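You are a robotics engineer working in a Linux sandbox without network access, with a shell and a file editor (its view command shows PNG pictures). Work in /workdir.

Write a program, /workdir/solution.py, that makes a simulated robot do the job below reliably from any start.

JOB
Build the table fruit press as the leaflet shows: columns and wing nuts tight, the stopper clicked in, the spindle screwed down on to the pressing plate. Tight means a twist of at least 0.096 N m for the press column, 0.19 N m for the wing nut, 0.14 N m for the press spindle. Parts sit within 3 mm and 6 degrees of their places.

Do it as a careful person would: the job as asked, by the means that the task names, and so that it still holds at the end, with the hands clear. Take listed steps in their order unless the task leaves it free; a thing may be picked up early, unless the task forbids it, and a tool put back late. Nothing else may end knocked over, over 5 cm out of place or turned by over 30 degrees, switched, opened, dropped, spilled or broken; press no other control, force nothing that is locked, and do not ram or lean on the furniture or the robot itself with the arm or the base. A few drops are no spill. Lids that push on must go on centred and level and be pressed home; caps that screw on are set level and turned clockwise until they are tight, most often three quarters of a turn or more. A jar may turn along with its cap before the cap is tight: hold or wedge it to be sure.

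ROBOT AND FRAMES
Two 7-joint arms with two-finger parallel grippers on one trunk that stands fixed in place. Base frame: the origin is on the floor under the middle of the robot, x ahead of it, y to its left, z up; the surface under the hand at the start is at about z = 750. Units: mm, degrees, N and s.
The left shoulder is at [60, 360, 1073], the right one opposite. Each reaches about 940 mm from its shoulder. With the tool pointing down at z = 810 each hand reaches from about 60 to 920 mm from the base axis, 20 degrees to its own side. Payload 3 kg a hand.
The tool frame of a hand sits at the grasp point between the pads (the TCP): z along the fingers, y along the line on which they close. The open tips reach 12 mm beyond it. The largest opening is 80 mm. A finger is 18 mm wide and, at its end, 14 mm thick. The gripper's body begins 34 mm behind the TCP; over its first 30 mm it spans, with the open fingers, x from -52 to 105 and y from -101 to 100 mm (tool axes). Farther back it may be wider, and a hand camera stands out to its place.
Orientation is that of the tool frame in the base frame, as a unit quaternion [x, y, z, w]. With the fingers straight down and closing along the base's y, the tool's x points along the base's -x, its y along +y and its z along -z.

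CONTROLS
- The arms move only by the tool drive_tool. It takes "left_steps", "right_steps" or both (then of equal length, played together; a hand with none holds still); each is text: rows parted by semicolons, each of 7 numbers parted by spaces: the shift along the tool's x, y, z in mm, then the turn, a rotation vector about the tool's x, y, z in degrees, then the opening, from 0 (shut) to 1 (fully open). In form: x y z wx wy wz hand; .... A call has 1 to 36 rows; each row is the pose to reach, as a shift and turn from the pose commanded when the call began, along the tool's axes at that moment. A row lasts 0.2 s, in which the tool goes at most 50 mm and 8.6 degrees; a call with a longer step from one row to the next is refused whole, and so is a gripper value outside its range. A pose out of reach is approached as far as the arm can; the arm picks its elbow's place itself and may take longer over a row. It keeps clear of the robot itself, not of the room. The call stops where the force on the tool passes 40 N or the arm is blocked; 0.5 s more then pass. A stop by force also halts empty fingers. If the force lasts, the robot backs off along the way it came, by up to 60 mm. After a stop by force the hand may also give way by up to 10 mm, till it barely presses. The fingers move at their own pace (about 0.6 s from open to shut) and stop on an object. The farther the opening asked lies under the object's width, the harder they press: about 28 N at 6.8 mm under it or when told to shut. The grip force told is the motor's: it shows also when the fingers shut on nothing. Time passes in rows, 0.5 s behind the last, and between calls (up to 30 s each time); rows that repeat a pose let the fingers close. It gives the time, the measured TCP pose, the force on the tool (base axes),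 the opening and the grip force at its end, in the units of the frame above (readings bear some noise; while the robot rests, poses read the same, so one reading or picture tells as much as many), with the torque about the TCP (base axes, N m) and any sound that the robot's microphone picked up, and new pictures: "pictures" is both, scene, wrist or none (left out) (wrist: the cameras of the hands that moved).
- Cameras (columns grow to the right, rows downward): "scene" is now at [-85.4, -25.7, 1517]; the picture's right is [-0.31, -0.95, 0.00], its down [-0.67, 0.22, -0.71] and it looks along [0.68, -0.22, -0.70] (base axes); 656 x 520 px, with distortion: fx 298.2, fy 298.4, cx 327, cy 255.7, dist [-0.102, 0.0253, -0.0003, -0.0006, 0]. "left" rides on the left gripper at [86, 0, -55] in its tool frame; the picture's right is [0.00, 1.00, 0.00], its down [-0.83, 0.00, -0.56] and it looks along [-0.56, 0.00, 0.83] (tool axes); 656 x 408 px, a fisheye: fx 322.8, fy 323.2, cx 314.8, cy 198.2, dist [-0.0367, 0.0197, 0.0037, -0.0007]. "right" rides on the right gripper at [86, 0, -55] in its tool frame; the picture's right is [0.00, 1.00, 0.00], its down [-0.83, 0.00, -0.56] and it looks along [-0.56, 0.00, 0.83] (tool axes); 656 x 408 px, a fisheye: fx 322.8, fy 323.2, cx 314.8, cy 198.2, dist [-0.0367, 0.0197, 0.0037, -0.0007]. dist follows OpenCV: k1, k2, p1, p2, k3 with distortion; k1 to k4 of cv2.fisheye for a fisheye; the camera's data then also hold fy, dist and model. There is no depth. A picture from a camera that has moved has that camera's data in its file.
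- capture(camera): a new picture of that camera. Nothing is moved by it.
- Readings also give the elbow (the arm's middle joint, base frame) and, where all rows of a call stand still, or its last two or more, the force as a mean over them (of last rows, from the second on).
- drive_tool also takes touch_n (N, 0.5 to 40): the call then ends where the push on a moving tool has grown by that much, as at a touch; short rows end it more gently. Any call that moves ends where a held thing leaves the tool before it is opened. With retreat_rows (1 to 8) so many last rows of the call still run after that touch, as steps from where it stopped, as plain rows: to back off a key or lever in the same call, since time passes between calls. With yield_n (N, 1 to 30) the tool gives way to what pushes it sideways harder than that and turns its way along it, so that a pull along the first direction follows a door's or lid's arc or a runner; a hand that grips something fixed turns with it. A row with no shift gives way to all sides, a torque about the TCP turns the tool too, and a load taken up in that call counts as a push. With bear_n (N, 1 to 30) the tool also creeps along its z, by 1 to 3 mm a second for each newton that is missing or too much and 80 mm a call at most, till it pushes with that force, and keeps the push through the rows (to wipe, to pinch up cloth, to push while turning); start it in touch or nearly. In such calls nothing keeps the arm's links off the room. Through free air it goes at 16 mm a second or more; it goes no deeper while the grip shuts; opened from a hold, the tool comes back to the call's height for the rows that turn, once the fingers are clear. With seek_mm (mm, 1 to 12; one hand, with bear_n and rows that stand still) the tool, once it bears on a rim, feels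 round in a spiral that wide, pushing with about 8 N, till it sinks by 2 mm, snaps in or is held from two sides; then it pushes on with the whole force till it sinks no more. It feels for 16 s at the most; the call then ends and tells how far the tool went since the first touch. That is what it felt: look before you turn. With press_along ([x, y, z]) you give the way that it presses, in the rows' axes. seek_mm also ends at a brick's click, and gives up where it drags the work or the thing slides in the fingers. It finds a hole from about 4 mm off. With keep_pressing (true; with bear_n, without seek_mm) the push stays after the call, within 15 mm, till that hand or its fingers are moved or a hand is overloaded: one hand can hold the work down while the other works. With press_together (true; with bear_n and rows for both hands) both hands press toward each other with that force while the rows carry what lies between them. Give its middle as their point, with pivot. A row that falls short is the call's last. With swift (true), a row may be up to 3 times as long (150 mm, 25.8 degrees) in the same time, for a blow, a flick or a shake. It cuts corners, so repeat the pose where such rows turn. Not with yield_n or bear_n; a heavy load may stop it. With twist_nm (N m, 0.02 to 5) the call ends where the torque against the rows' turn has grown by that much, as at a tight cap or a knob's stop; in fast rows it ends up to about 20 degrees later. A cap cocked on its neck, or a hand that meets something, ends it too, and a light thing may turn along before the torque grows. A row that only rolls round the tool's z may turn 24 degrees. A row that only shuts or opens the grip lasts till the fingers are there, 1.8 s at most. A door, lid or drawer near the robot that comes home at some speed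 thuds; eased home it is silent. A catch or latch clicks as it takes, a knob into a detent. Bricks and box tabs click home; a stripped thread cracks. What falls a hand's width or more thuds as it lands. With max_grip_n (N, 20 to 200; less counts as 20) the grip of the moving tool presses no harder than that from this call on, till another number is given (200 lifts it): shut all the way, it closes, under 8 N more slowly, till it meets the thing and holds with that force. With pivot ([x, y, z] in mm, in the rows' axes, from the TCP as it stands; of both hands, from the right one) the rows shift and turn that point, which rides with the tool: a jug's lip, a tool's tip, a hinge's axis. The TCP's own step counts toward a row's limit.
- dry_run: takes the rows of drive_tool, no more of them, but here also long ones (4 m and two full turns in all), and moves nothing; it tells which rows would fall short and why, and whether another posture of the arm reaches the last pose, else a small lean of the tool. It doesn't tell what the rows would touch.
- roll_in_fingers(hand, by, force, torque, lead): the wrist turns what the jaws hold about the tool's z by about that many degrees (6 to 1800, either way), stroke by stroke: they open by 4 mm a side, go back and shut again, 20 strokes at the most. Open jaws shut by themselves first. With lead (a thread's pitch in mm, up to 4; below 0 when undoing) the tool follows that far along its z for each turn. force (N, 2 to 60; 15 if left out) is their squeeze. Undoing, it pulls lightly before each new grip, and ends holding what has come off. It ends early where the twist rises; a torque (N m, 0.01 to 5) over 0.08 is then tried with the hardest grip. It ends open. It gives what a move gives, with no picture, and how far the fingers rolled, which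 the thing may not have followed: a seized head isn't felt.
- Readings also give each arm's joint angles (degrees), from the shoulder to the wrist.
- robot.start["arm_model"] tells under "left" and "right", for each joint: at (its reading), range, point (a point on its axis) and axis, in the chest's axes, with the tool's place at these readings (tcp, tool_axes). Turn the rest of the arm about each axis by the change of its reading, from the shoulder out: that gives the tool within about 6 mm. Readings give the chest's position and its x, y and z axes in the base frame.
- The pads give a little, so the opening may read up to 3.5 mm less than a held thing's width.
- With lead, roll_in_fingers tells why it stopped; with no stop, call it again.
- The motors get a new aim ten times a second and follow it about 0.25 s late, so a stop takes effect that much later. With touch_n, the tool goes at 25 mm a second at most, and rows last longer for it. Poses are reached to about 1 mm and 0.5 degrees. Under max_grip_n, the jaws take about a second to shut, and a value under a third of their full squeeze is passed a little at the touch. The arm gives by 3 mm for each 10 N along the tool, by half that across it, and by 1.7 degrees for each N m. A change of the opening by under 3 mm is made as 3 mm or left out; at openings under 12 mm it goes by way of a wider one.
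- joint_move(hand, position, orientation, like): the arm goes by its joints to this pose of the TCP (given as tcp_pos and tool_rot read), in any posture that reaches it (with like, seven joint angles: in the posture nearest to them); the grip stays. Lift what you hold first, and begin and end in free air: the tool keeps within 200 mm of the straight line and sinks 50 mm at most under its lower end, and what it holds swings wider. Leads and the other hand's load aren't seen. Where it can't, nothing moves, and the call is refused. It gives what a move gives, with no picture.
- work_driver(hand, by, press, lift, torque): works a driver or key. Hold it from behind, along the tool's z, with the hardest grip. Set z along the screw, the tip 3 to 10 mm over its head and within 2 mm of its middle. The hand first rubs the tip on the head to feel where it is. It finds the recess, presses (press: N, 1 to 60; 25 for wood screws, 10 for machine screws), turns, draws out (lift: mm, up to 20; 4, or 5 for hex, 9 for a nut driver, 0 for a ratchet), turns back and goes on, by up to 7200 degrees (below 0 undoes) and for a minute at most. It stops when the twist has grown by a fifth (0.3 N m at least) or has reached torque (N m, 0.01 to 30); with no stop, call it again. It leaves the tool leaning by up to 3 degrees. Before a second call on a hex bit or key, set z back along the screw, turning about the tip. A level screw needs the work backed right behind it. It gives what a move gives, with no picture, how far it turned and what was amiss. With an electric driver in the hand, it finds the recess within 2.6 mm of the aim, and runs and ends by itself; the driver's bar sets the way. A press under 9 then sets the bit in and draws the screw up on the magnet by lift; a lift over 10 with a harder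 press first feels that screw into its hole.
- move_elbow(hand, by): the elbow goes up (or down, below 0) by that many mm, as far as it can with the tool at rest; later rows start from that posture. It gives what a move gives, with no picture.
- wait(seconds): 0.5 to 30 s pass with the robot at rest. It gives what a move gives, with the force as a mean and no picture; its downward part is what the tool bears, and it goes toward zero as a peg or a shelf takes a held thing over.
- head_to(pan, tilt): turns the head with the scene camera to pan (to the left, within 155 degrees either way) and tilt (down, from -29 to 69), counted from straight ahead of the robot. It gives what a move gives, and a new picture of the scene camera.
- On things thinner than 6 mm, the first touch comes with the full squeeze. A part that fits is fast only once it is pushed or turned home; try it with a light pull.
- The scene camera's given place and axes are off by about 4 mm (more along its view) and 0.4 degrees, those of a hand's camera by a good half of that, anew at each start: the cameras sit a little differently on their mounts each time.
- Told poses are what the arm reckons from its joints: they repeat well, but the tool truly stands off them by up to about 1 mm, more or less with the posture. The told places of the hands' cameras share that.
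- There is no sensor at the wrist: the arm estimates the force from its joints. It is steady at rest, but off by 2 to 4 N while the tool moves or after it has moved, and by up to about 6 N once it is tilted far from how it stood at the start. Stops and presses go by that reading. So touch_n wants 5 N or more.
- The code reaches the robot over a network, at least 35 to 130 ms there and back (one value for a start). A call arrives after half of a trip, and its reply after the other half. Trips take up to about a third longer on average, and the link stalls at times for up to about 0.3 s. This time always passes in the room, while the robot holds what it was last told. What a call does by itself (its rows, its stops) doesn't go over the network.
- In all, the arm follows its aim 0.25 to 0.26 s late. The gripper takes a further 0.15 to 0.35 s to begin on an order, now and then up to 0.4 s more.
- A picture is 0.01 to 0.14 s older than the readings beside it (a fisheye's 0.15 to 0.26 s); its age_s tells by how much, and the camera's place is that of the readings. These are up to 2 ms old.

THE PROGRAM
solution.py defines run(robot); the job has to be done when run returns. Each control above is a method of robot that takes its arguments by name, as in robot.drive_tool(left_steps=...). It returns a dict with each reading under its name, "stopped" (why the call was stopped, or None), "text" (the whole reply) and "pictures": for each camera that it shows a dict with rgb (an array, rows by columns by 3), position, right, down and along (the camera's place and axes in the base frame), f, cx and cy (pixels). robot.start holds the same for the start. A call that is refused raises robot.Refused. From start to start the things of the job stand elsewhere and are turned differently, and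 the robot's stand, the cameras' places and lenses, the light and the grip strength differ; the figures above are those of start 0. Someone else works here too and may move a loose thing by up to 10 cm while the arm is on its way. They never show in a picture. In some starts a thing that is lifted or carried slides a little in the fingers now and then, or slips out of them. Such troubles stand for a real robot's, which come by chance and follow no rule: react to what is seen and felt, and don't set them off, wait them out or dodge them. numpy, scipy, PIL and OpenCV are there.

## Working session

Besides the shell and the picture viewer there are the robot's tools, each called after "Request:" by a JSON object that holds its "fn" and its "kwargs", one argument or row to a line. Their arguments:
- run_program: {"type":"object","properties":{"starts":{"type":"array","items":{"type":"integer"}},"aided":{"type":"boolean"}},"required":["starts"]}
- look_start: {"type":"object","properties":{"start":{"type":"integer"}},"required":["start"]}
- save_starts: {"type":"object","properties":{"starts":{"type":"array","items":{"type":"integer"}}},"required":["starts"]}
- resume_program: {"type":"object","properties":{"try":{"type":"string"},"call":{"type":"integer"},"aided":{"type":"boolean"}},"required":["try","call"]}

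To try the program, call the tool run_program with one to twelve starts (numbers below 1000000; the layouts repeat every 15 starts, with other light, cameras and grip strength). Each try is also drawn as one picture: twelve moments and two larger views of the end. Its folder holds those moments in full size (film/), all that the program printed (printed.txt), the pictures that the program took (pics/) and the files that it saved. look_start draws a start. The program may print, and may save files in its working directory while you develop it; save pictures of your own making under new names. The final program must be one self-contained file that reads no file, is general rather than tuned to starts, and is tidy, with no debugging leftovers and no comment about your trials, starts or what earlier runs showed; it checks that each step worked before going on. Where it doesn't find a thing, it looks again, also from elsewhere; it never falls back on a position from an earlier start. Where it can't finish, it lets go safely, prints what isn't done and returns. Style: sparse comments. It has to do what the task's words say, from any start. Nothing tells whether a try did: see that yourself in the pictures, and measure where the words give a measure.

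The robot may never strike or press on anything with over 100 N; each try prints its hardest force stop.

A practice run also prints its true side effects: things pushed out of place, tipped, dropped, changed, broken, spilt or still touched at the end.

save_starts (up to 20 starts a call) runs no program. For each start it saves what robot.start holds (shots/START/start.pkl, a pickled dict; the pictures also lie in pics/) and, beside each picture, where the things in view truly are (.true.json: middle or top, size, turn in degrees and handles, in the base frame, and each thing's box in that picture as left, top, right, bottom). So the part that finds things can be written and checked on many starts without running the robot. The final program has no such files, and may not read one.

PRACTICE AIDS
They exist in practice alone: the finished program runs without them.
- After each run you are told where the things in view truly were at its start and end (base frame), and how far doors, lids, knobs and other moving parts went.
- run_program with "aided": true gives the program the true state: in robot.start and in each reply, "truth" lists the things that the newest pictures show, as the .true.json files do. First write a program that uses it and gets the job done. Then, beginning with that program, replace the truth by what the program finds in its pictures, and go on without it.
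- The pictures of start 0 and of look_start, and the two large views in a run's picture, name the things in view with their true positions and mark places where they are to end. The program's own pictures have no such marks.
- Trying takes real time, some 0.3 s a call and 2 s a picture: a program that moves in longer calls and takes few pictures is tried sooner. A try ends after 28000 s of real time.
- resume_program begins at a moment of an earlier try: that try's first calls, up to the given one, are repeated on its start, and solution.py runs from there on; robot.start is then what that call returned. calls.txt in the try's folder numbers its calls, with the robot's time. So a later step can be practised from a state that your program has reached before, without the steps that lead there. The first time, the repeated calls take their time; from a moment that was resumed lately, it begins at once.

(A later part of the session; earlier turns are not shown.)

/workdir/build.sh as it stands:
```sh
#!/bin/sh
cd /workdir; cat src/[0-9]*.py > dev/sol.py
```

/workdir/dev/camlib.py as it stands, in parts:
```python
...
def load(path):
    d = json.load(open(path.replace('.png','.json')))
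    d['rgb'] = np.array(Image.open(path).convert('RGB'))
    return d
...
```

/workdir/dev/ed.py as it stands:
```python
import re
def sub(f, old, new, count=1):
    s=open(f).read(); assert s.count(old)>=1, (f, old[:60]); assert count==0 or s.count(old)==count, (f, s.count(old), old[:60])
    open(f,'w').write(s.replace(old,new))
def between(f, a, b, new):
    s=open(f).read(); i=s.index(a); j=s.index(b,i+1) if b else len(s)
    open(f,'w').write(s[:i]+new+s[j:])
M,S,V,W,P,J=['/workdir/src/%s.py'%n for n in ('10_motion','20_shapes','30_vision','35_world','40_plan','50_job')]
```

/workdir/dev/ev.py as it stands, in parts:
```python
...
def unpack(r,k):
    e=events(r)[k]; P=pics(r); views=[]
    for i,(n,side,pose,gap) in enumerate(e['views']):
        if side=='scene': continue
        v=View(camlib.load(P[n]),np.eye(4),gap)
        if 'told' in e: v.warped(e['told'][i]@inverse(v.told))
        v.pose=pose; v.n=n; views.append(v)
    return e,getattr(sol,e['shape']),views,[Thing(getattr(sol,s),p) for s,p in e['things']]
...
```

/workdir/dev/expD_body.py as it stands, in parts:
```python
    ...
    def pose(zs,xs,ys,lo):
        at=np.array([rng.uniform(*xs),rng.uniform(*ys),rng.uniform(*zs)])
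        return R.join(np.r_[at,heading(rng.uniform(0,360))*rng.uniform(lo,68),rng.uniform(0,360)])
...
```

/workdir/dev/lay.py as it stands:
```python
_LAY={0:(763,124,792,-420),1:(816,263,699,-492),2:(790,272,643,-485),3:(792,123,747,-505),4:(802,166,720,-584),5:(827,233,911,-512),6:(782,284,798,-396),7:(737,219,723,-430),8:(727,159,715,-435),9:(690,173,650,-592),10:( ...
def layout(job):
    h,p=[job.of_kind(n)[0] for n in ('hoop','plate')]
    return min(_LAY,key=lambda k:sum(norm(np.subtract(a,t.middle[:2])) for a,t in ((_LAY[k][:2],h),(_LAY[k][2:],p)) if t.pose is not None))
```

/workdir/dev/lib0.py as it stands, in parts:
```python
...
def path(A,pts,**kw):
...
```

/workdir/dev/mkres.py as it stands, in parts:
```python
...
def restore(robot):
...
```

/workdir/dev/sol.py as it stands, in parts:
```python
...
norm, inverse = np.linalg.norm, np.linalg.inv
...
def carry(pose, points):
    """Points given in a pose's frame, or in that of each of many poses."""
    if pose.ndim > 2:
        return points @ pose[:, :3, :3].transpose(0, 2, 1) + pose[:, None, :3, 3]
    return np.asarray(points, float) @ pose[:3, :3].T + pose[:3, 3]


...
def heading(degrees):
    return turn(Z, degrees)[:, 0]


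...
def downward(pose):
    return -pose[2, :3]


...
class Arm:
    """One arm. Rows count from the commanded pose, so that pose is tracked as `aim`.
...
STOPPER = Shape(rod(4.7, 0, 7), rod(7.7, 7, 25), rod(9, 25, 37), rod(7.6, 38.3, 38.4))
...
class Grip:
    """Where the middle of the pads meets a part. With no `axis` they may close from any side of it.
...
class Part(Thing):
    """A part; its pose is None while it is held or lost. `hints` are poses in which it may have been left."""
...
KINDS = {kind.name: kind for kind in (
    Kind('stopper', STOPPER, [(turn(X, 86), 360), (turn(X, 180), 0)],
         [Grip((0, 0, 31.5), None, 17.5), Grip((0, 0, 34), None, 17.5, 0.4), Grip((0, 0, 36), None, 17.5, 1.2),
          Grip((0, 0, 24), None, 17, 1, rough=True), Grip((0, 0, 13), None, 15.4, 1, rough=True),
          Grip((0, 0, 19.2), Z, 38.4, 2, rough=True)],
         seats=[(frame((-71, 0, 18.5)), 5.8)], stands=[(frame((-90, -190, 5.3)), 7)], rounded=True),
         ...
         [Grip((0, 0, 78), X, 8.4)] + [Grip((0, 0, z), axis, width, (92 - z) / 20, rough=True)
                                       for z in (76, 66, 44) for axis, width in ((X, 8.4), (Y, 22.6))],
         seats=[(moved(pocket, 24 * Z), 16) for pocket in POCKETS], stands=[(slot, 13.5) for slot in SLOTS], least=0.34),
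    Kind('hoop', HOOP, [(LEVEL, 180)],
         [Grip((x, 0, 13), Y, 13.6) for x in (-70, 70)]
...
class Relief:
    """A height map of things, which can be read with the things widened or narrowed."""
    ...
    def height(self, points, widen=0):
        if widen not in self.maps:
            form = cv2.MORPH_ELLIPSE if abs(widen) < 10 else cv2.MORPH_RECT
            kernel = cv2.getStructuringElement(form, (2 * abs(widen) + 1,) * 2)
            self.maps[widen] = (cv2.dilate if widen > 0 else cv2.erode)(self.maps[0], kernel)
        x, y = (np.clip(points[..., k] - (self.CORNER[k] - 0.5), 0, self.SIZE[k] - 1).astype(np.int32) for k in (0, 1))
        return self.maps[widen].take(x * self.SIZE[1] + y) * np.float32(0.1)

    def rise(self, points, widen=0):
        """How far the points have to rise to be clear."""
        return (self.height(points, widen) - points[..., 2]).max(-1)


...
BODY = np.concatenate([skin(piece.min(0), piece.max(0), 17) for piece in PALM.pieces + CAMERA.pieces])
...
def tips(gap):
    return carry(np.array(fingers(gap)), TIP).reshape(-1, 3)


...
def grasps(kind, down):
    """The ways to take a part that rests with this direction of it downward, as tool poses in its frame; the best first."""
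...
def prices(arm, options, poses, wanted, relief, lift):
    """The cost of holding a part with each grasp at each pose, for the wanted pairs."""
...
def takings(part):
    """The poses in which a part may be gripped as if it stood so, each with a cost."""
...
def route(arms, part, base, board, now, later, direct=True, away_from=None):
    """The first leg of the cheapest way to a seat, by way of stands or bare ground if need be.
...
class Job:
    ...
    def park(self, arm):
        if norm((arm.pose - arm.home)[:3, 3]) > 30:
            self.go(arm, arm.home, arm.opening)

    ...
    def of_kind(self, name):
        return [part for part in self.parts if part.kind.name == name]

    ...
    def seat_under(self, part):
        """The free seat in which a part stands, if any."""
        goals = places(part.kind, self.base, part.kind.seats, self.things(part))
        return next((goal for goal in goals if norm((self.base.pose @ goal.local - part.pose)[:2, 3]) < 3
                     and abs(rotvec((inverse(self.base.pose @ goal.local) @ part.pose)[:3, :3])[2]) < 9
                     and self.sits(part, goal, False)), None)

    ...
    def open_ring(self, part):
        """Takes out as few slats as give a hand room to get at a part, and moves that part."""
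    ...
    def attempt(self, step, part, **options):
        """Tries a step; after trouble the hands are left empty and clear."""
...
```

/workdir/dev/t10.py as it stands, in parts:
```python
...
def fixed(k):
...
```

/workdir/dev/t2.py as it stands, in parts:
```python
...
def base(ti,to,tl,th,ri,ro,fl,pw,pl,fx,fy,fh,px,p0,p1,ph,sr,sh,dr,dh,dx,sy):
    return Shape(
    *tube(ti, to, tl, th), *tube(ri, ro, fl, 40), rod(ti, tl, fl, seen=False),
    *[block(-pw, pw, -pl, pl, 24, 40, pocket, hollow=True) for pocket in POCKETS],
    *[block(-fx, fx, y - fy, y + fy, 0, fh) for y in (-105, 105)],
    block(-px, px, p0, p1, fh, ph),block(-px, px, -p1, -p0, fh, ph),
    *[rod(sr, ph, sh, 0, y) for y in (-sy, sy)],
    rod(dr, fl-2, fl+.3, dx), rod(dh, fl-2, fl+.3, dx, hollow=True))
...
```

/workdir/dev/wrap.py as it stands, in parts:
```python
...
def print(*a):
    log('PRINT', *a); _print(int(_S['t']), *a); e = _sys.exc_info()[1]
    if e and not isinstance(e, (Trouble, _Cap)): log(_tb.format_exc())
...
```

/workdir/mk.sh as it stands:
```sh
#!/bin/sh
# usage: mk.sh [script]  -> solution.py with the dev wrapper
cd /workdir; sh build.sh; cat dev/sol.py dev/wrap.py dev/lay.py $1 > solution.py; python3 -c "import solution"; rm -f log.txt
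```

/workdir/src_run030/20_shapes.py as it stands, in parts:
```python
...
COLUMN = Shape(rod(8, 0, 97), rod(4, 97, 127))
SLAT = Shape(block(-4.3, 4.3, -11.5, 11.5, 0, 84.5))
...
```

```bash
cd /workdir; grep -n "EV\(9[0-9]\|10[0-9]\) \|PRINT\|LEG" runs/030_start403/log.txt | sed -n '14,50p' | cut -c1-170; tail -3 runs/030_start403/calls.txt; cat runs/030_start403/printed.txt | head -20
```

```text
633: 397  518.1 LEG left c2.6  [657.3 178.1 845.8] L15 Y-90 -> seat[695.5 -57.6 866.6] L15 Y-162 grip[ 0.   0.8 80.9] w8.4 short0
673: 419  544.4 LEG right c0.8  [601.3 177.  845.9] L8 Y90 -> seat[720.6  19.5 866.6] L8 Y126 grip[ 0.  -0.4 81. ] w8.4 short0
718: 447  577.0 PRINT slat: it does not sit right
730: 455  584.5 EV90 close_in SLAT 0.25 [674.6  94.4 916.6] t64.5 y-33  
739: 463  612.5 EV91 close_in SLAT 0.24 [754.8  -0.4 813.4] t100.9 y44  
780: 503  671.8 EV92 find SLAT 0.14 [ 641.6 -139.4  783.9] t89.2 y90  
789: 511  694.9 EV93 close_in SLAT 0.28 [ 782.3 -186.7  795.2] t106.7 y55  
796: 517  716.7 EV94 close_in SLAT 0.31 [ 863.6 -328.5  761.6] t8.9 y-89  
803: 523  747.9 EV95 close_in SLAT 0.23 [ 870.6 -314.4  760.4] t90.0 y1  
810: 529  779.7 EV96 close_in SLAT 0.30 [ 645.4 -154.7  920.2] t74.3 y132  
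817: 535  802.2 EV97 close_in SLAT 0.28 [702.5  65.5 797.6] t81.0 y43  
824: 541  823.4 EV98 close_in SLAT 0.23 [643.6 121.  814.3] t113.9 y91  
865: 581  884.0 EV99 find SLAT 0.25 [764.9  11.7 789.9] t95.7 y-133  
872: 587  907.9 EV100 close_in SLAT 0.34 [754.5  -1.4 810.8] t99.0 y43  
883: 597  942.5 EV101 close_in SLAT 0.27 [702.   64.2 797.5] t80.5 y42  
887: 597  942.5 PRINT slat: no hand gets at it
899: 605  980.1 EV102 close_in SLAT 0.43 [702.2  65.6 797.6] t81.3 y43  
903: 605  980.1 PRINT slat: no hand gets at it
915: 613 1017.7 EV103 close_in SLAT 0.40 [702.   65.4 797.6] t81.5 y43  
919: 613 1017.7 PRINT slat: no hand gets at it
931: 621 1055.3 EV104 close_in SLAT 0.37 [702.1  65.7 797.6] t81.4 y43  
938: 627 1081.3 EV105 close_in SLAT 0.37 [702.6  65.2 797.5] t80.4 y43  
942: 627 1081.3 PRINT slat: no hand gets at it
954: 635 1119.8 EV106 close_in SLAT 0.39 [702.2  65.8 797.6] t81.2 y43  
963: 643 1157.1 EV107 close_in SLAT 0.35 [702.9  64.6 797.5] t80.3 y44  
967: 643 1157.1 PRINT slat: no hand gets at it
979: 651 1194.6 EV108 close_in SLAT 0.42 [702.   63.6 797.6] t81.0 y43  
983: 651 1194.6 PRINT slat: no hand gets at it
995: 659 1232.1 EV109 close_in SLAT 0.42 [754.8  -1.3 810.8] t99.0 y-137  
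999: 659 1232.1 PRINT slat: no hand gets at it
1015: 667 1269.5 PRINT slat: no hand gets at it
1031: 675 1306.9 PRINT slat: no hand gets at it
1054: 689 1374.2 PRINT slat: no hand gets at it
1070: 697 1411.6 PRINT slat: no hand gets at it
1073: 699 1444.1 PRINT Stopped: the slat could not be mounted
1076: 701 1447.9 PRINT Not done: slat, hoop, plate, bar, nut, nut, spindle
699 1444.1 s drive_tool
700 1444.2 s dry_run
701 1447.9 s drive_tool
469 slat: it left the fingers
577 slat: it does not sit right
942 slat: no hand gets at it
980 slat: no hand gets at it
1017 slat: no hand gets at it
1081 slat: no hand gets at it
1157 slat: no hand gets at it
1194 slat: no hand gets at it
1232 slat: no hand gets at it
1269 slat: no hand gets at it
1306 slat: no hand gets at it
1374 slat: no hand gets at it
1411 slat: no hand gets at it
1444 Stopped: the slat could not be mounted
1447 Not done: slat, hoop, plate, bar, nut, nut, spindle
```

```bash
cd /workdir/dev; python3 mkres.py 030_start403 102 > /tmp/state.py; cat > /tmp/exp.py <<'E'
CAP=2000
def script(robot):
    j,part=restore(robot); order=list(KINDS)
    j.parts=sorted((p for p in j.parts),key=lambda p:order.index(p.kind.name))
    for p in j.parts:
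        if p.shape is STOPPER: p.done=True
    for k in range(14):
        todo=[p for p in j.of_kind('slat') if not p.done]
        if not todo: break
        p=min(todo,key=lambda one:one.tries//3); p.tries+=1
        j.attempt(j.advance,p)
    print([p.done for p in j.of_kind('slat')])
    for a in j.arms: j.park(a)
E
cd ..; sh mk.sh "/tmp/state.py /tmp/exp.py"
```

```text
(no output)
```

Request:
{"fn": "resume_program", "kwargs": {
  "try": "030_start403",
  "call": 605
}}

```text
start 403: the program ran to its end; ended at 1489 s after 114 calls; force stops 0; side effects: none; picture: runs/031_start403/film.png
truly, at the start (base frame, mm): basket slat middle [602.0, 362.0, 808.0], turned 0.0 degrees; basket slat middle [602.0, 316.0, 808.0], turned 0.0 degrees; basket slat middle [602.0, 270.0, 808.0], turned 0.0 degrees; basket slat middle [602.0, 224.0, 808.0], turned 0.0 degrees; basket slat middle [602.0, 178.0, 808.0], turned 0.0 degrees; basket slat middle [658.0, 362.0, 808.0], turned 0.0 degrees; basket slat middle [658.0, 316.0, 808.0], turned 0.0 degrees; basket slat middle [658.0, 270.0, 808.0], turned 0.0 degrees; basket slat middle [658.0, 224.0, 808.0], turned 0.0 degrees; basket slat middle [658.0, 178.0, 808.0], turned 0.0 degrees; basket hoop middle [838.0, 385.0, 768.0], turned -88.0 degrees; pressing plate middle [658.0, -410.0, 811.0], turned 10.0 degrees; cross bar middle [830.0, -10.0, 783.0], turned -90.0 degrees; drain stopper middle [516.0, 66.0, 758.0], turned 159.0 degrees; press column middle [665.0, -200.0, 825.0], turned -90.0 degrees; press column middle [730.0, -200.0, 825.0], turned -90.0 degrees
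truly, at the end (base frame, mm): basket slat middle [731.0, -9.0, 828.0], turned 0.0 degrees; basket slat middle [640.0, -39.0, 828.0], turned 36.0 degrees; basket slat middle [640.0, 20.0, 828.0], turned 144.0 degrees; basket slat middle [665.0, 38.0, 828.0], turned -72.0 degrees; basket slat middle [729.0, 32.0, 805.0], turned 43.0 degrees; basket slat middle [630.0, -9.0, 828.0], turned 0.0 degrees; basket slat middle [721.0, -38.0, 828.0], turned -36.0 degrees; basket slat middle [665.0, -56.0, 828.0], turned -108.0 degrees; basket slat middle [696.0, 38.0, 828.0], turned 72.0 degrees; basket slat middle [696.0, -57.0, 828.0], turned -72.0 degrees; basket hoop middle [839.0, 385.0, 768.0], turned -88.0 degrees; pressing plate middle [658.0, -410.0, 811.0], turned 10.0 degrees; cross bar middle [830.0, -10.0, 783.0], turned -90.0 degrees; drain stopper middle [610.0, -9.0, 799.0], turned -134.0 degrees; press column middle [680.0, -114.0, 862.0], turned -75.0 degrees; press column middle [681.0, 96.0, 862.0], turned -75.0 degrees
985 slat: no hand gets at it
1022 slat: no hand gets at it
1059 slat: no hand gets at it
1097 slat: no hand gets at it
1134 slat: no hand gets at it
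1163 slat: no hand gets at it
1201 slat: no hand gets at it
1227 slat: no hand gets at it
1264 slat: no hand gets at it
1302 slat: no hand gets at it
1339 slat: no hand gets at it
1377 slat: no hand gets at it
1414 slat: no hand gets at it
1452 slat: no hand gets at it
1484 [True, True, True, True, True, True, True, True, True, False]
```

View /workdir/runs/031_start403/film.png

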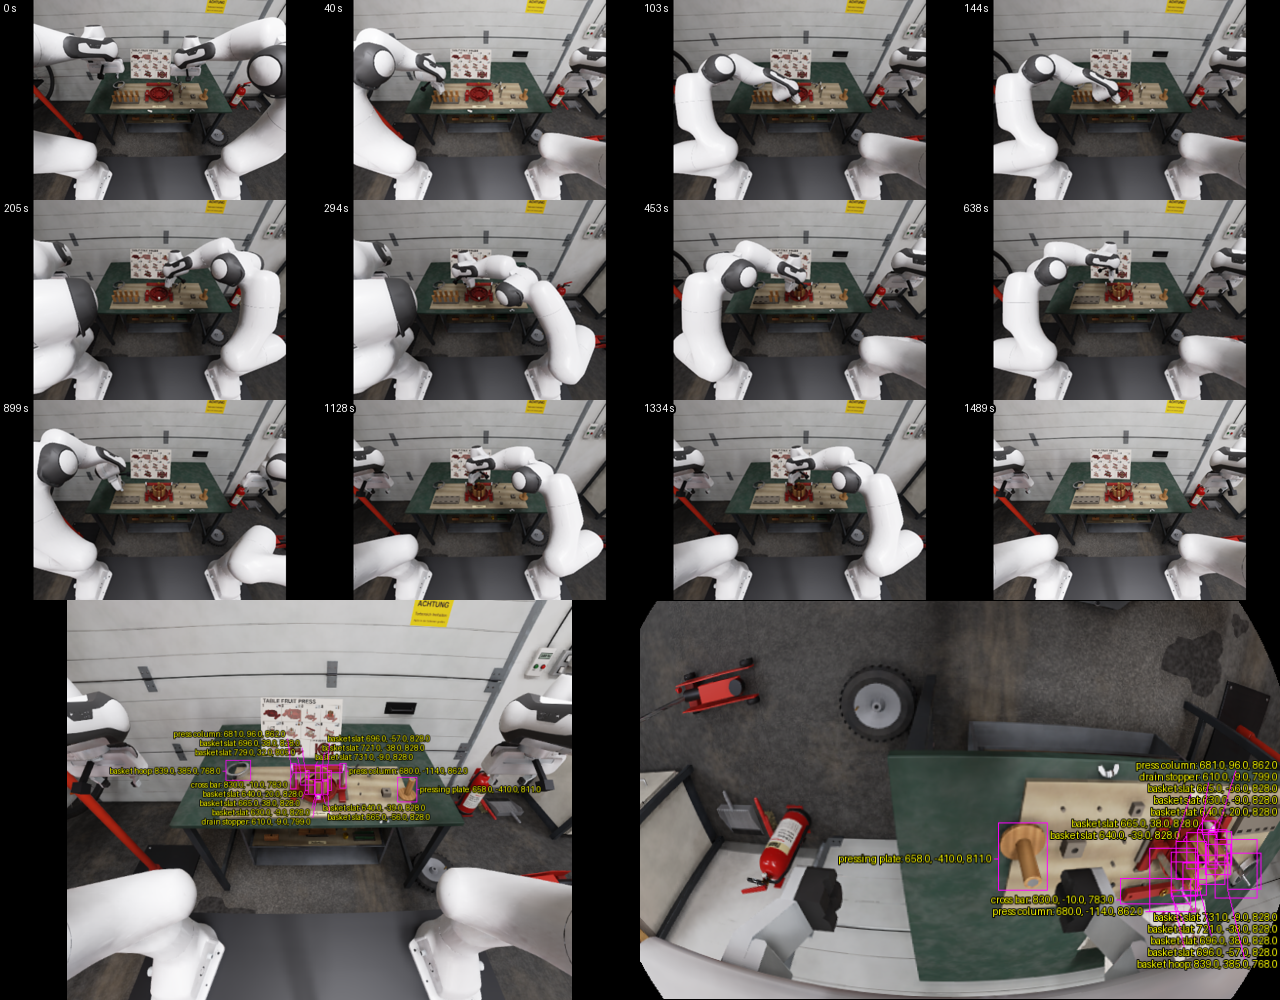

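```bash
cd /workdir; grep -v "^ *[0-9]* *[0-9.]*   \." runs/031_start403/log.txt | head -40 | cut -c1-170; cat src/40_plan.py
```

```text
   0    0.0 > advance slat
   0    0.0 > make_ready slat
   0    0.0 > find slat
   6  985.0 EV0 close_in SLAT 0.42 [701.5  65.5 797.6] t81.6 y43  
   6  985.0 > plan slat
   6  985.0 > clear_round slat
   6  985.0 > open_ring slat
   6  985.0 PRINT slat: no hand gets at it
   8 1017.5 > advance slat
   8 1017.5 > make_ready slat
   8 1017.5 > find slat
  14 1022.4 EV1 close_in SLAT 0.41 [702.   65.5 797.6] t81.5 y43  
  14 1022.4 > plan slat
  14 1022.4 > clear_round slat
  14 1022.4 > open_ring slat
  14 1022.4 PRINT slat: no hand gets at it
  16 1054.9 > advance slat
  16 1054.9 > make_ready slat
  16 1054.9 > find slat
  22 1059.9 EV2 close_in SLAT 0.41 [754.9   1.  810.1] t98.5 y43  
  22 1059.9 > plan slat
  22 1059.9 > clear_round slat
  22 1059.9 > open_ring slat
  22 1059.9 PRINT slat: no hand gets at it
  24 1092.4 > advance slat
  24 1092.4 > make_ready slat
  24 1092.4 > find slat
  30 1097.4 EV3 close_in SLAT 0.40 [755.3   1.4 809.6] t98.1 y43  
  30 1097.4 > plan slat
  30 1097.4 > clear_round slat
  30 1097.4 > open_ring slat
  30 1097.4 PRINT slat: no hand gets at it
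  32 1129.9 > advance slat
  32 1129.9 > make_ready slat
  32 1129.9 > find slat
  38 1134.9 EV4 close_in SLAT 0.44 [755.2   0.8 810.9] t99.0 y43  
  38 1134.9 > plan slat
  38 1134.9 > clear_round slat
  38 1134.9 > open_ring slat
  38 1134.9 PRINT slat: no hand gets at it


# ---------------------------------------------------------------- planning

Grasp = collections.namedtuple('Grasp', 'pose opening width short cost rough')
Goal = collections.namedtuple('Goal', 'host local depth cost')
Leg = collections.namedtuple('Leg', 'cost arm grasp source goal')
BACK = frame(-35 * Z)


def skin(low, high, step):
    """Points on the faces of a box."""
    lines = [np.linspace(a, b, int(np.ceil((b - a) / step)) + 1) for a, b in zip(low, high)]
    points = np.stack(np.meshgrid(*lines), -1).reshape(-1, 3)
    return points[(np.isclose(points, low) | np.isclose(points, high)).any(1)]


BODY = np.concatenate([skin(piece.min(0), piece.max(0), 17) for piece in PALM.pieces + CAMERA.pieces])
TIP = np.concatenate([skin((-9, 0, -7), (9, 14, 12), 6.4)] + [
    skin((-10, inner, z), (10, outer, z), 10) for z, inner, outer in ((-13, 2, 18), (-19, 4, 22), (-25, 5, 26), (-32, 8, 26))])
FACE = skin((-7, 0, -4.5), (7, 0, 10.5), 1.3)
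BOWL = np.array([turn(Z, a) @ turn(Y, lean) @ -Z for lean, step in ((0, 360), (30, 60), (58, 36), (85, 30))
                 for a in range(0, 360, step)])


def tips(gap):
    return carry(np.array(fingers(gap)), TIP).reshape(-1, 3)


def meets(shape, points, margin=0):
    points = points[((points > shape.points.min(0) - 2) & (points < shape.points.max(0) + 2)).all(1)]
    return ((shape.planes[..., :3] @ points.T + shape.planes[..., 3:]).max(1) < margin).any()


def holds(shape, grasp):
    """Whether both pads meet the part, and nothing else of the hand does."""
    coming = np.concatenate([np.r_[tips(grasp.opening), BODY] - back * Z for back in (0, 12, 24)])
    pads = [carry(grasp.pose @ finger, FACE) for finger in fingers(grasp.width - 4)]
    return (all(meets(shape, pad) for pad in pads) and not meets(shape, carry(grasp.pose, coming), 1.5)
            and not meets(shape, carry(grasp.pose, tips(grasp.width + 1.5))))


@functools.lru_cache(12)
def grasps(kind, down):
    """The ways to take a part that rests with this direction of it downward, as tool poses in its frame; the best first."""
    found, down, lying = [], unit(np.array(down)), abs(down[2]) < 0.9
    for grip, sign, skew in itertools.product(kind.grips, (1, -1), (0, -8, 8, -16, 16)):
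        y = sign * (grip.axis if grip.axis is not None else unit(np.cross(Z, down)) if lying else Y)
        if abs(dot(y, down)) < np.sin(np.radians(grip.level)):
            y = turn(down, skew) @ unit(y - dot(y, down) * down)
        elif skew:
            continue
        below = unit(down - dot(down, y) * y)
        low = (kind.shape.points @ down).max() - grip.point @ down < 35
        for pitch in np.arange(-180, 180, 7.5):
            z = turn(y, pitch) @ (unit(y[2] * y - Z) if abs(y[2]) < 0.5 else below)
            if dot(z, down) < np.cos(np.radians(grip.lean)) or abs(dot(y, down)) > 0.65:
                continue
            for short, spare in itertools.product((0, 2, 4, 6, 7.5, 9) if low or lying else (0, 3), (12, 7)):
                pose = frame(grip.point - short * below - 3 * z, np.array([np.cross(y, z), y, z]).T)
                cost = grip.cost + 0.1 * short + (short / 7) ** 4 + 0.8 * (spare < 12) + abs(skew) / 6
                rough = grip.rough or bool(kind.thread and (pitch or short))
                found.append(Grasp(pose, grip.width + spare, grip.width, short, cost, rough))
    return sorted((grasp for grasp in found if holds(kind.shape, grasp)), key=lambda grasp: grasp.cost)


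def crowding(balls, relief, widen):
    """How far an arm's links have to rise to be clear."""
    return relief.rise(balls[..., None, :] + GIRTH[:, None, None] * BOWL, widen).max(-1)


def strain(arm, tools, relief, lift=0):
    """What tool poses cost the arm: infinite where it can't take them, also when lifted or drawn back."""
    far, bend, roll, balls = arm.posture(tools)
    raised = tools.copy()
    raised[:, 2, 3] += lift
    far = np.maximum(far, arm.posture(raised)[0])
    cost = (np.degrees(np.arccos(np.clip(-tools[:, 2, 2], -1, 1))) / 35) ** 2 + abs(roll) / 900
    for value, easy, scale, most in ((far, 690, 22, 716), (bend, 5, 18, 34), (abs(roll), 135, 16, 158)):
        cost += np.where(value < most, (np.maximum(value - easy, 0) / scale) ** 2, np.inf)
    for pose, price in arm.shunned:
        alike = (tools[:, :3, :3] * pose[:3, :3]).sum((1, 2)) > 2.9
        cost += price * alike * (norm(tools[:, :3, 3] - pose[:3, 3], axis=1) < 45)
    for back, widen, margin, price in ((0, 12, 10, np.inf), (35, 12, 10, np.inf), (10, 35, 25, 1.5)):
        live = np.flatnonzero(np.isfinite(cost))
        drawn = balls[live] - back * tools[live, None, :3, 2]
        near = relief.rise(drawn, 92) > -82
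        cost[live[near]] += np.where(crowding(drawn[near], relief, widen) > -margin, price, 0)
    return cost


def passes(arm, joints, goals, relief):
    """How many of the goals an arm gets to from these joint angles, within their ranges and clear of things."""
    start, (low, high) = arm.chain(joints)[0], arm.model['range'].T
    for count, goal in enumerate(goals):
        for joints, balls in arm.follow(joints, arm.steps(start, [goal], 25, 6) + [goal]):
            if min(*joints - low, *high - joints) < 1 or crowding(balls, relief, 12) > -5:
                return count
        start = goal
    return len(goals)


def charge(cost, tools, relief, checks):
    """Adds to the cost of each pose at which points of the hand come too near to things."""
    for points, widen, margin, price in checks:
        live = np.flatnonzero(np.isfinite(cost))
        for some in np.array_split(live, len(live) * len(points) // 100000 + 1):
            cost[some] += np.where(relief.rise(carry(tools[some], points), widen) > -margin, price, 0)
    return cost


def sight(relief, targets, tools):
    """Whether the way from each target to the hand's camera is free."""
    way = carry(tools, LENS[None, :3, 3]) - targets[:, None]
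    return relief.rise(targets[:, None] + way * np.linspace(0.08, 0.8, 19)[:, None]) < 0


def prices(arm, options, poses, wanted, relief, lift):
    """The cost of holding a part with each grasp at each pose, for the wanted pairs."""
    table = np.full((len(options), len(poses)), np.inf)
    hands, lift = np.array([option.pose for option in options]), np.broadcast_to(lift, len(poses))
    wanted = wanted & (hands[:, :3, 2] @ -poses[:, 2, :3].T > np.cos(np.radians(MOST_LEAN)))
    sizes = np.array([(option.opening, option.width) for option in options])
    for opening, width in np.unique(sizes, axis=0):
        rows, columns = np.nonzero(wanted & (sizes == (opening, width)).all(1)[:, None])
        near = np.r_[tips(opening), tips(width)[::3]]
        checks = ((BODY[::11], 9, 5, np.inf), (near[::9], 2, 1, np.inf), (near, 2, 1, np.inf), (BODY, 9, 5, np.inf),
                  (carry(BACK, near[::3]), 5, 1, np.inf), (carry(BACK, BODY), 9, 5, np.inf),
                  (near[::2], 5, 1, 0.6), (BODY[::3], 18, 12, 0.6))
        for first in range(0, len(rows), 5000):
            row, column = rows[first:first + 5000], columns[first:first + 5000]
            tools = poses[column] @ hands[row]
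            cost = charge(strain(arm, tools, relief, lift[column]), tools, relief, checks)
            table[row, column] = cost + 0.4 * ~sight(relief, poses[column, :3, 3] + 25 * Z, moved_up(tools, 25))
    return table


def moved_up(poses, by):
    return frame(by * Z) @ poses


def legs(arms, kind, sources, goals, here, there):
    """For each of the poses in which a part may rest, the cheapest way to one of the goals, or None."""
    every = grasps(kind, tuple(downward(sources[0]).round(3))) if goals else []
    best, least = [None] * len(sources), np.full(len(sources), 1e6)
    sources, targets = np.array(sources), np.array([goal.host.pose @ goal.local for goal in goals])
    final, onward = np.array([goal.host.shape is BASE for goal in goals]), np.array([goal.cost for goal in goals])
    for first, arm in itertools.product(range(0, len(every), 200), arms):
        options, lift = every[first:first + 200], np.where(final, 90, 30)
        allowed = ~np.outer([option.rough for option in options], final)
        take = np.add.outer([option.cost for option in options], norm(sources[:, :3, 3] - arm.pose[:3, 3], axis=1) / 1200)
        if len(sources) < 50:
            take += prices(arm, options, sources, allowed.any(1)[:, None] & (take + onward.min() < least), here, 30)
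            leave = onward + prices(arm, options, targets, allowed & (onward < (least - take).max(1)[:, None]), there, lift)
        else:
            leave = onward + prices(arm, options, targets, allowed, there, lift)
            take += prices(arm, options, sources, take + leave.min(1)[:, None] < least, here, 30)
        total = take + leave.min(1)[:, None]
        for source, option in enumerate(total.argmin(0)):
            if total[option, source] < least[source]:
                least[source] = total[option, source]
                best[source] = Leg(least[source], arm, options[option], sources[source], goals[leave[option].argmin()])
    return best


def takings(part):
    """The poses in which a part may be gripped as if it stood so, each with a cost."""
    if part.kind.rounded:
        return [(spun(part.pose, Z, a), 0) for a in range(0, 360, 15)]
    if part.shape is SLAT:
        flipped = spun(part.pose, X if abs(part.pose[2, 0]) > 0.7 else Y, 180, SLAT.middle)
        return [(pose, 0) for pose in (part.pose, flipped) if pose[2, 2] > -0.25]
    skews = (0, -4, 4, -8, 8, -11, 11, -14, 14) if part.shape is BAR else (0,)
    return [(spun(part.pose, Y, a, (0, 0, 13)), abs(a) / 4) for a in skews]


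def on_one_wing(part):
    return part.shape is NUT and abs(part.pose[2, 2]) < 0.3 and abs(part.pose[2, 0]) < 0.6


def places(kind, host, holes, others):
    """Goals at those of the seats or stands that are empty."""
    step = 15 if kind.rounded or kind.thread else 180
    return [Goal(host, spun(local, Z, a), depth, 0) for local, depth in holes for a in range(0, 360, step)
            if all(norm((host.pose @ local - thing.pose)[:3, 3]) > 15 for thing in others if thing.shape is kind.shape)]


def stands(kind, board, things):
    """Goals at those stands that no part is in the way of."""
    loose = Relief([thing for thing in things if isinstance(thing, Part)])
    return [goal for goal in places(kind, board, kind.stands, things)
            if not loose.height(carry(board.pose @ goal.local, kind.shape.points[::7]), 5).any()]


def spots(kind, rest, board, relief, near):
    """Goals on bare, flat ground."""
    shape, found = kind.shape, []
    cloud = np.concatenate([scale * (shape.points[::len(shape.points) // 70 + 1] - shape.middle) for scale in (1, 0.6, 0.2)])
    centres = grid(np.arange(-122, 160, 35), np.arange(-490, 491, 35))
    for yaw in range(0, 360, 30):
        rot = turn(Z, yaw) @ rest
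        points = carry(board.pose, centres[:, None] + cloud @ rot.T)
        top = relief.height(points, 12).max(1)
        flat = (top - relief.height(points, -6).min(1) < 0.7) & (abs(top - board.pose[2, 3] + 6) < 7)
        costs = norm((points.mean(1) - near)[:, :2], axis=1) / 400
        costs += sum(0.5 * (relief.height(points, widen).max(1) > top + 13) for widen in (22, 40))
        costs += sum(0.8 * (relief.height(points, -margin).min(1) == 0) for margin in (60, 105, 150))
        for centre, level, cost in zip(centres[flat], top[flat] - board.pose[2, 3], costs[flat]):
            pose = at_height(frame(centre - rot @ shape.middle, rot), level - (shape.points @ rot[2]).min())
            found.append(Goal(board, pose, 0, cost))
    return found


def leaning(kind, goals, down):
    """The goals, and the same with the part let go while it still leans towards how it rested before."""
    found = list(goals)
    if goals and not goals[0].depth:
        first = goals[0].local
        way, points = between(downward(first), down), kind.shape.points
        for angle in {min(most, norm(way)) for most in (12, 24, 34)}:
            if angle > 1:
                lean = spun(np.eye(4), unit(way), -angle, kind.shape.middle)
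                rise = frame((carry(first, points)[:, 2].min() - carry(first @ lean, points)[:, 2].min()) * Z)
                found += [goal._replace(local=rise @ goal.local @ lean, cost=goal.cost + (angle / 19) ** 2) for goal in goals]
    return found


def route(arms, part, base, board, now, later, direct=True, away_from=None):
    """The first leg of the cheapest way to a seat, by way of stands or bare ground if need be.

    The things stand as in `now` for that leg and as in `later` for those after it.
    """
    def apart(stop):
        points = carry(board.pose @ stop.local, kind.shape.points[::5])
        return ((away_from is None or norm((points - away_from)[:, :2], axis=1).min() > 115)
                and (not stop.depth or norm((board.pose @ stop.local)[:2, 3] - part.middle[:2]) > 8))

    sources, extras = zip(*takings(part))
    kind, down = part.kind, downward(sources[0])
    here, there, both = Relief(now), Relief(later), Relief(now + later)
    rests = [LEVEL] if kind.shape in (HOOP, PLATE, BAR, NUT) else []
    lying = [nearest_rest(kind, rest, down) for rest, _ in kind.rests if abs(rest[2, 2]) < 0.9 and (not rests or down[2] > -0.7)]
    rests += sorted(lying, key=lambda rot: rot[2] @ down)[:1]
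    stations = [functools.partial(stands, kind, board, now + later)] * bool(kind.stands) + [
        functools.partial(spots, kind, nearest_rest(kind, rest, down), board, both, part.middle) for rest in rests]
    onward = places(kind, base, kind.seats, later)
    goals, best = onward if direct else [], None
    for relays, station in enumerate([list] + stations):
        stops = station()
        if stops:
            ways = legs(arms, kind, [board.pose @ stop.local for stop in stops], onward, there, there)
            stops = [stop._replace(cost=stop.cost + way.cost + 3) for stop, way in zip(stops, ways) if way]
            stops.sort(key=lambda stop: stop.cost)
            goals = leaning(kind, list(filter(apart, stops))[:700], down)
            onward = onward + leaning(kind, stops[:700], down)
        for leg, extra in zip(legs(arms, kind, sources, goals, here, here), extras):
            too_loose = leg and leg.goal.host is base and extra > 1
            if leg and not too_loose and (not best or leg.cost + extra < best.cost):
                best = leg._replace(cost=leg.cost + extra)
        if best and best.cost < 10 + 2.5 * relays:
            break
        goals = []
    return best


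def slides(arms, part, relief):
    """The shifts by which a part can slide to where a hand gets at it, each with its cost; the best first."""
    points, lying = carry(part.pose, part.shape.points[::3]), rested(part.kind, part.pose, relief)
    options, found, ends = grasps(part.kind, tuple(downward(lying).round(3))), [], []
    for angle, far in itertools.product(range(0, 360, 15), (20, 30, 45, 65, 90, 130)):
        shift = far * heading(bearing(part.pose[:3, 2]) + angle)
        rises = relief.rise(points + np.linspace(0, 1, 14)[:, None, None] * shift, -1)
        end = carry(moved(lying, shift), part.shape.points[::3])
        rolls = part.shape in (COLUMN, STOPPER, SPINDLE) and tilt(part.pose) > 45 and abs(wrap(angle, 180)) > 30
        if rises.max() < max(rises[0], 0) + 2 and relief.height(end, -6).all():
            uneven, by_edge = np.ptp(relief.height(end)) > 1, not relief.height(end, -60).all()
            found.append((abs(far - 60) / 50 + 3 * rolls + 2 * uneven + 6 * by_edge, shift))
            ends.append(moved(lying, shift + relief.rise(end, -1) * Z))
    if not found or not options:
        return []
    tables = np.array([prices(arm, options, np.array(ends), True, relief, 30) for arm in arms])
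    grips = (tables + [[option.cost] for option in options]).min((0, 1))
    return sorted(((cost + grip, shift) for (cost, shift), grip in zip(found, grips) if grip < np.inf), key=lambda one: one[0])


def draw_out(arms, part, relief):
    """How shut fingers on top of a part can slide it into the open: the arm and its two poses, or None."""
    tops, tools, found = part.middle + grid(*[np.arange(-24, 25, 2)] * 2), [], [(np.inf, None)]
    tops[:, 2] = Relief([part]).height(tops, -1)
    top = tops[np.argmax(tops[:, 2] - 0.5 * norm((tops - part.middle)[:, :2], axis=1))]
    for yaw, lean, way in itertools.product(range(0, 360, 15), (0, 12, 24, 36, 48), (X, -X, Y, -Y)):
        rot = turn(Z, yaw) @ DOWN @ turn(way, lean)
        tools.append(frame(top - rot @ (np.sign(-rot[2].round(3)) * (9, 14, 12)), rot))
    checks = [(tips(0), 1, 0.5, np.inf), (BODY, 9, 5, np.inf), (carry(BACK, BODY), 9, 5, np.inf), (BODY[::3], 18, 12, 0.6)]
    for (cost, shift), arm in itertools.product(slides(arms, part, relief)[:25], arms):
        for share in np.linspace(0, 1, 5):
            way = frame(share * shift) @ tools
            cost = charge(cost + strain(arm, way, relief) / 5, way, relief, checks)
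        found.append((cost.min(), (arm, tools[cost.argmin()], way[cost.argmin()])))
    return min(found, key=lambda one: one[0])[1]


def viewpoint(arm, target, distance, relief, earlier):
    """The best pose, and its cost, from which the hand's camera sees a point other than as in the earlier views."""
    tools, costs = [], []
    for yaw, lean, farther in itertools.product(range(0, 360, 15), (0, 17, 34), (1, 1.2, 1.5)):
        rot = turn(Z, yaw) @ turn(Y, lean) @ DOWN
        along = rot @ LENS[:3, 2]
        tools.append(frame(target - farther * distance * along - rot @ LENS[:3, 3], rot))
        angles = [norm(between(unit(target - view.eye), along)) for view in earlier]
        costs.append(4 * (farther - 1) + 4 * sum(max(0, 1 - angle / 50) + (angle < 8) for angle in angles))
    tools = np.array(tools)
    costs += strain(arm, tools, relief) + abs(arm.posture(tools)[2] - arm.posture(arm.aim)[2]) / 250
    costs += 3 * ~sight(relief, np.tile(target + 4 * Z, (len(tools), 1)), tools)
    costs = charge(costs, tools, relief, [(np.r_[tips(80), BODY][::2], 22, 18, np.inf)])
    return costs.min(), tools[costs.argmin()]


def overpass(arm, start, goal, relief, points):
    """The two corners of a way up, across and down that keeps the points clear of things."""
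    level = max(start[2, 3], goal[2, 3])
    poses = np.array([at_height(start, level)] + arm.steps(at_height(start, level), [at_height(goal, level)], 20, 8))
    cloud = carry(poses, points)
    rise = max(0, relief.rise(cloud, 22).max() + 18, crowding(arm.posture(poses)[3], relief, 35).max() + 25)
    if norm((goal - start)[:2, 3]) > 60:
        rise = max(rise, 868 - cloud[..., 2].min())
    return [arm.in_reach(at_height(pose, level + rise)) for pose in (start, goal)]
```

```bash
cd /workdir/dev; python3 ev.py 031_start403 0:90; cat > /tmp/t.py <<'E'
import sys,time
sys.path.insert(0,'/workdir/dev')
from ev import *
e,shape,views,things=unpack('031_start403',0)
st=pickle.load(open('/workdir/shots/13/start.pkl','rb'))
class R: start=st
arms=[Arm(R,'right'),Arm(R,'left')]
part=Part(KINDS['slat'],e['p1']); base,board=things[:2]
print(np.round(inverse(base.pose)@part.pose,2))
rest=[t for t in things if t.shape is not SLAT]
for name,th in (('noslats',rest),('nocols',[t for t in rest if t.shape is not COLUMN])):
    rel=Relief(th)
    for src,_ in takings(part):
        t=time.time(); G=grasps(part.kind,tuple(downward(src).round(3)))
        for arm in arms:
            tab=prices(arm,G,np.array([src]),True,rel,30)[:,0]
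            print(name,len(G),arm.side,np.isfinite(tab).sum(),tab.min(),round(time.time()-t,1))
        tools=np.array([src@g.pose for g in G])
        a=np.array([rel.rise(carry(T,tips(g.opening)),2) for T,g in zip(tools,G)]); b=np.array([rel.rise(carry(T,BODY),9) for T in tools])
        a0=np.array([rel.rise(carry(T,tips(g.opening)),0) for T,g in zip(tools,G)])
        for k in np.argsort(np.maximum(a+1,b+5))[:4]: print('  ',a[k].round(1),a0[k].round(1),b[k].round(1),G[k].pose[:3,3].round(),G[k].width,G[k].opening,G[k].short)
rel=Relief(rest); u=heading(43)
print([int(rel.height(base.pose[:3,3]+r*u)) for r in range(30,110,3)])
E
python3 /tmp/t.py; sed -n '/^BASE/,/^BOARD/p' ../src/20_shapes.py
```

```text
[[ 0.68 -0.38  0.63 20.91]
 [ 0.63 -0.14 -0.76 73.46]
 [ 0.38  0.91  0.15 35.96]
 [ 0.    0.    0.    1.  ]]
noslats 1472 right 0 inf 0.5
noslats 1472 left 0 inf 0.5
   1.2 1.2 -9.7 [ 0. 12. 80.] 8.4 15.4 9
   1.5 1.5 -9.4 [ 0. 12. 78.] 8.4 15.4 9
   2.1 2.1 -9.7 [ 0. 12. 80.] 8.4 20.4 9
   2.2 2.2 -6.6 [ 0. 12. 79.] 8.4 15.4 9
noslats 1224 right 0 inf 0.4
noslats 1224 left 0 inf 0.4
   6.6 6.6 -4.2 [ 0. 12. 42.] 8.4 15.4 9
   7.2 7.2 -2.5 [ 0. 12. 42.] 8.4 15.4 9
   7.2 7.2 -2.5 [ 0. 12. 42.] 8.4 15.4 9
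   7.6 5.8 -4.2 [ 0. 12. 42.] 8.4 20.4 9
nocols 1472 right 0 inf 0.0
nocols 1472 left 0 inf 0.1
   1.2 1.2 -9.7 [ 0. 12. 80.] 8.4 15.4 9
   1.2 1.2 -9.7 [ 0. 12. 80.] 8.4 15.4 9
   1.2 1.2 -7.9 [ 0. 12. 80.] 8.4 15.4 9
   1.2 1.2 -7.9 [ 0. 12. 80.] 8.4 15.4 9
nocols 1224 right 0 inf 0.0
nocols 1224 left 0 inf 0.0
   6.6 6.6 -4.2 [ 0. 12. 42.] 8.4 15.4 9
   6.6 6.6 -4.2 [ 0. 12. 42.] 8.4 15.4 9
   7.2 7.2 -2.5 [ 0. 12. 42.] 8.4 15.4 9
   7.2 7.2 -2.5 [ 0. 12. 42.] 8.4 15.4 9
[785, 785, 785, 785, 785, 801, 801, 801, 801, 801, 785, 785, 785, 785, 785, 785, 785, 785, 801, 760, 760, 760, 760, 760, 760, 760, 760]
BASE = Shape(
    *tube(82, 85, 18, 40), *tube(42, 59.6, 24, 40), rod(82, 18, 24, seen=False),
    *[block(-4.6, 4.6, -11.6, 11.6, 24, 40, pocket, hollow=True) for pocket in POCKETS],
    *[block(-69.7, 69.7, y - 13.5, y + 13.5, 0, 17.6) for y in (-105, 105)],
    *[block(-15.4, 15.4, y - 18.5, y + 18.5, 17.6, 35.4) for y in (-102.6, 102.6)],
    *[rod(3.8, 35.4, 49.5, 0, y) for y in (-105, 105)],
    rod(10, 23, 24.5, -71), rod(5.3, 24, 24.5, -71, hollow=True))
BOARD = Shape(
```

View /tmp/ev.png

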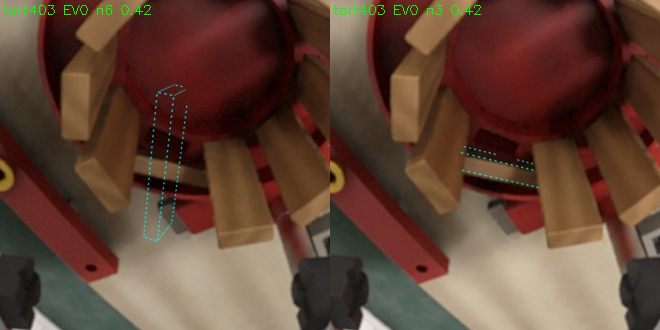

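```bash
cd /workdir; python3 - <<'E'
import sys; sys.path.insert(0,'dev')
from ed import *
sub(W,"""                                       for z in (76, 66, 44) for axis, width in ((X, 8.4), (Y, 22.6))],
""","""                                       for z in (76, 66, 44) for axis, width in ((X, 8.4), (Y, 22.6))]
         + [Grip((0, y, 79), X, 8.4, 3, rough=True, lean=40) for y in (-4.5, 4.5)],
""")
E
sh build.sh; cd dev; cat > /tmp/t.py <<'E'
import sys,time
sys.path.insert(0,'/workdir/dev')
from ev import *
e,shape,views,things=unpack('031_start403',0)
st=pickle.load(open('/workdir/shots/13/start.pkl','rb'))
class R: start=st
j=Job(R); kinds={v.shape:v for v in KINDS.values()}
j.fixed=[t for t in things if t.shape not in kinds]; j.base,j.board,j.leaflet=j.fixed[:3]
part=Part(KINDS['slat'],e['p1'])
j.parts=[Part(kinds[t.shape],t.pose) for t in things if t.shape in kinds]+[part]
for p in j.parts[:-1]: p.seat=j.seat_under(p); p.done=bool(p.seat)
def aside(p,**k):
    t=time.time(); leg=route(j.arms,p,j.base,j.board,j.things(p),j.things(p),direct=False); print('aside',(p.middle-j.base.pose[:3,3]).round(),leg and (leg.cost,leg.grasp.pose[:3,3].round(),leg.grasp.short,leg.goal.depth),round(time.time()-t))
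    p.pose=leg.goal.host.pose@leg.goal.local
j.set_aside=aside
t=time.time(); j.open_ring(part); print(time.time()-t)
E
python3 /tmp/t.py
```

```text
aside [49. -3. 68.] (np.float64(3.6218821112860455), array([ 0.,  0., 81.]), 0, 13.5) 0
aside [ 39. -31.  66.] (np.float64(3.794871322757553), array([ 0.,  0., 81.]), 0, 13.5) 1
aside [-42. -32.  66.] (np.float64(3.7464528274204523), array([ 0.,  0., 81.]), 0, 13.5) 0
aside [-17. -49.  65.] (np.float64(4.2113199680939495), array([ 0., -1., 81.]), 0, 13.5) 0
aside [15. 45. 66.] (np.float64(4.448414903559878), array([ 0., -0., 81.]), 0, 13.5) 0
aside [ 14. -49.  66.] (np.float64(5.4402369041888115), array([ 0.,  1., 81.]), 0, 13.5) 1
aside [47. 41. 42.] (np.float64(18.47461744054275), array([ 0., 15., 81.]), 7.5, 0) 2
34.55544710159302
```

```bash
cd /workdir; sh mk.sh "/tmp/state.py /tmp/exp.py"
```

```text
(no output)
```

Request:
{"fn": "resume_program", "kwargs": {
  "try": "030_start403",
  "call": 605
}}

```text
start 403: the program ran to its end; ended at 1666 s after 501 calls; force stops 0; side effects: none; picture: runs/032_start403/film.png
truly, at the start (base frame, mm): basket slat middle [602.0, 362.0, 808.0], turned 0.0 degrees; basket slat middle [602.0, 316.0, 808.0], turned 0.0 degrees; basket slat middle [602.0, 270.0, 808.0], turned 0.0 degrees; basket slat middle [602.0, 224.0, 808.0], turned 0.0 degrees; basket slat middle [602.0, 178.0, 808.0], turned 0.0 degrees; basket slat middle [658.0, 362.0, 808.0], turned 0.0 degrees; basket slat middle [658.0, 316.0, 808.0], turned 0.0 degrees; basket slat middle [658.0, 270.0, 808.0], turned 0.0 degrees; basket slat middle [658.0, 224.0, 808.0], turned 0.0 degrees; basket slat middle [658.0, 178.0, 808.0], turned 0.0 degrees; basket hoop middle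 [838.0, 385.0, 768.0], turned -88.0 degrees; pressing plate middle [658.0, -410.0, 811.0], turned 10.0 degrees; cross bar middle [830.0, -10.0, 783.0], turned -90.0 degrees; drain stopper middle [516.0, 66.0, 758.0], turned 159.0 degrees; press column middle [665.0, -200.0, 825.0], turned -90.0 degrees; press column middle [730.0, -200.0, 825.0], turned -90.0 degrees
truly, at the end (base frame, mm): basket slat middle [730.0, -9.0, 828.0], turned 0.0 degrees; basket slat middle [721.0, -38.0, 828.0], turned -36.0 degrees; basket slat middle [640.0, 20.0, 828.0], turned 144.0 degrees; basket slat middle [665.0, 38.0, 828.0], turned -72.0 degrees; basket slat middle [800.0, -358.0, 773.0], turned 0.0 degrees; basket slat middle [630.0, -9.0, 828.0], turned 0.0 degrees; basket slat middle [640.0, -38.0, 828.0], turned 36.0 degrees; basket slat middle [665.0, -57.0, 828.0], turned 72.0 degrees; basket slat middle [696.0, 38.0, 828.0], turned -108.0 degrees; basket slat middle [696.0, -57.0, 828.0], turned -72.0 degrees; basket hoop middle [839.0, 385.0, 768.0], turned -88.0 degrees; pressing plate middle [658.0, -410.0, 811.0], turned 10.0 degrees; cross bar middle [830.0, -10.0, 783.0], turned -90.0 degrees; drain stopper middle [610.0, -9.0, 799.0], turned -134.0 degrees; press column middle [681.0, -114.0, 862.0], turned -75.0 degrees; press column middle [681.0, 96.0, 862.0], turned -75.0 degrees
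1160 slat: it is no longer where it was
1661 [True, True, True, True, True, True, True, True, True, False]
```

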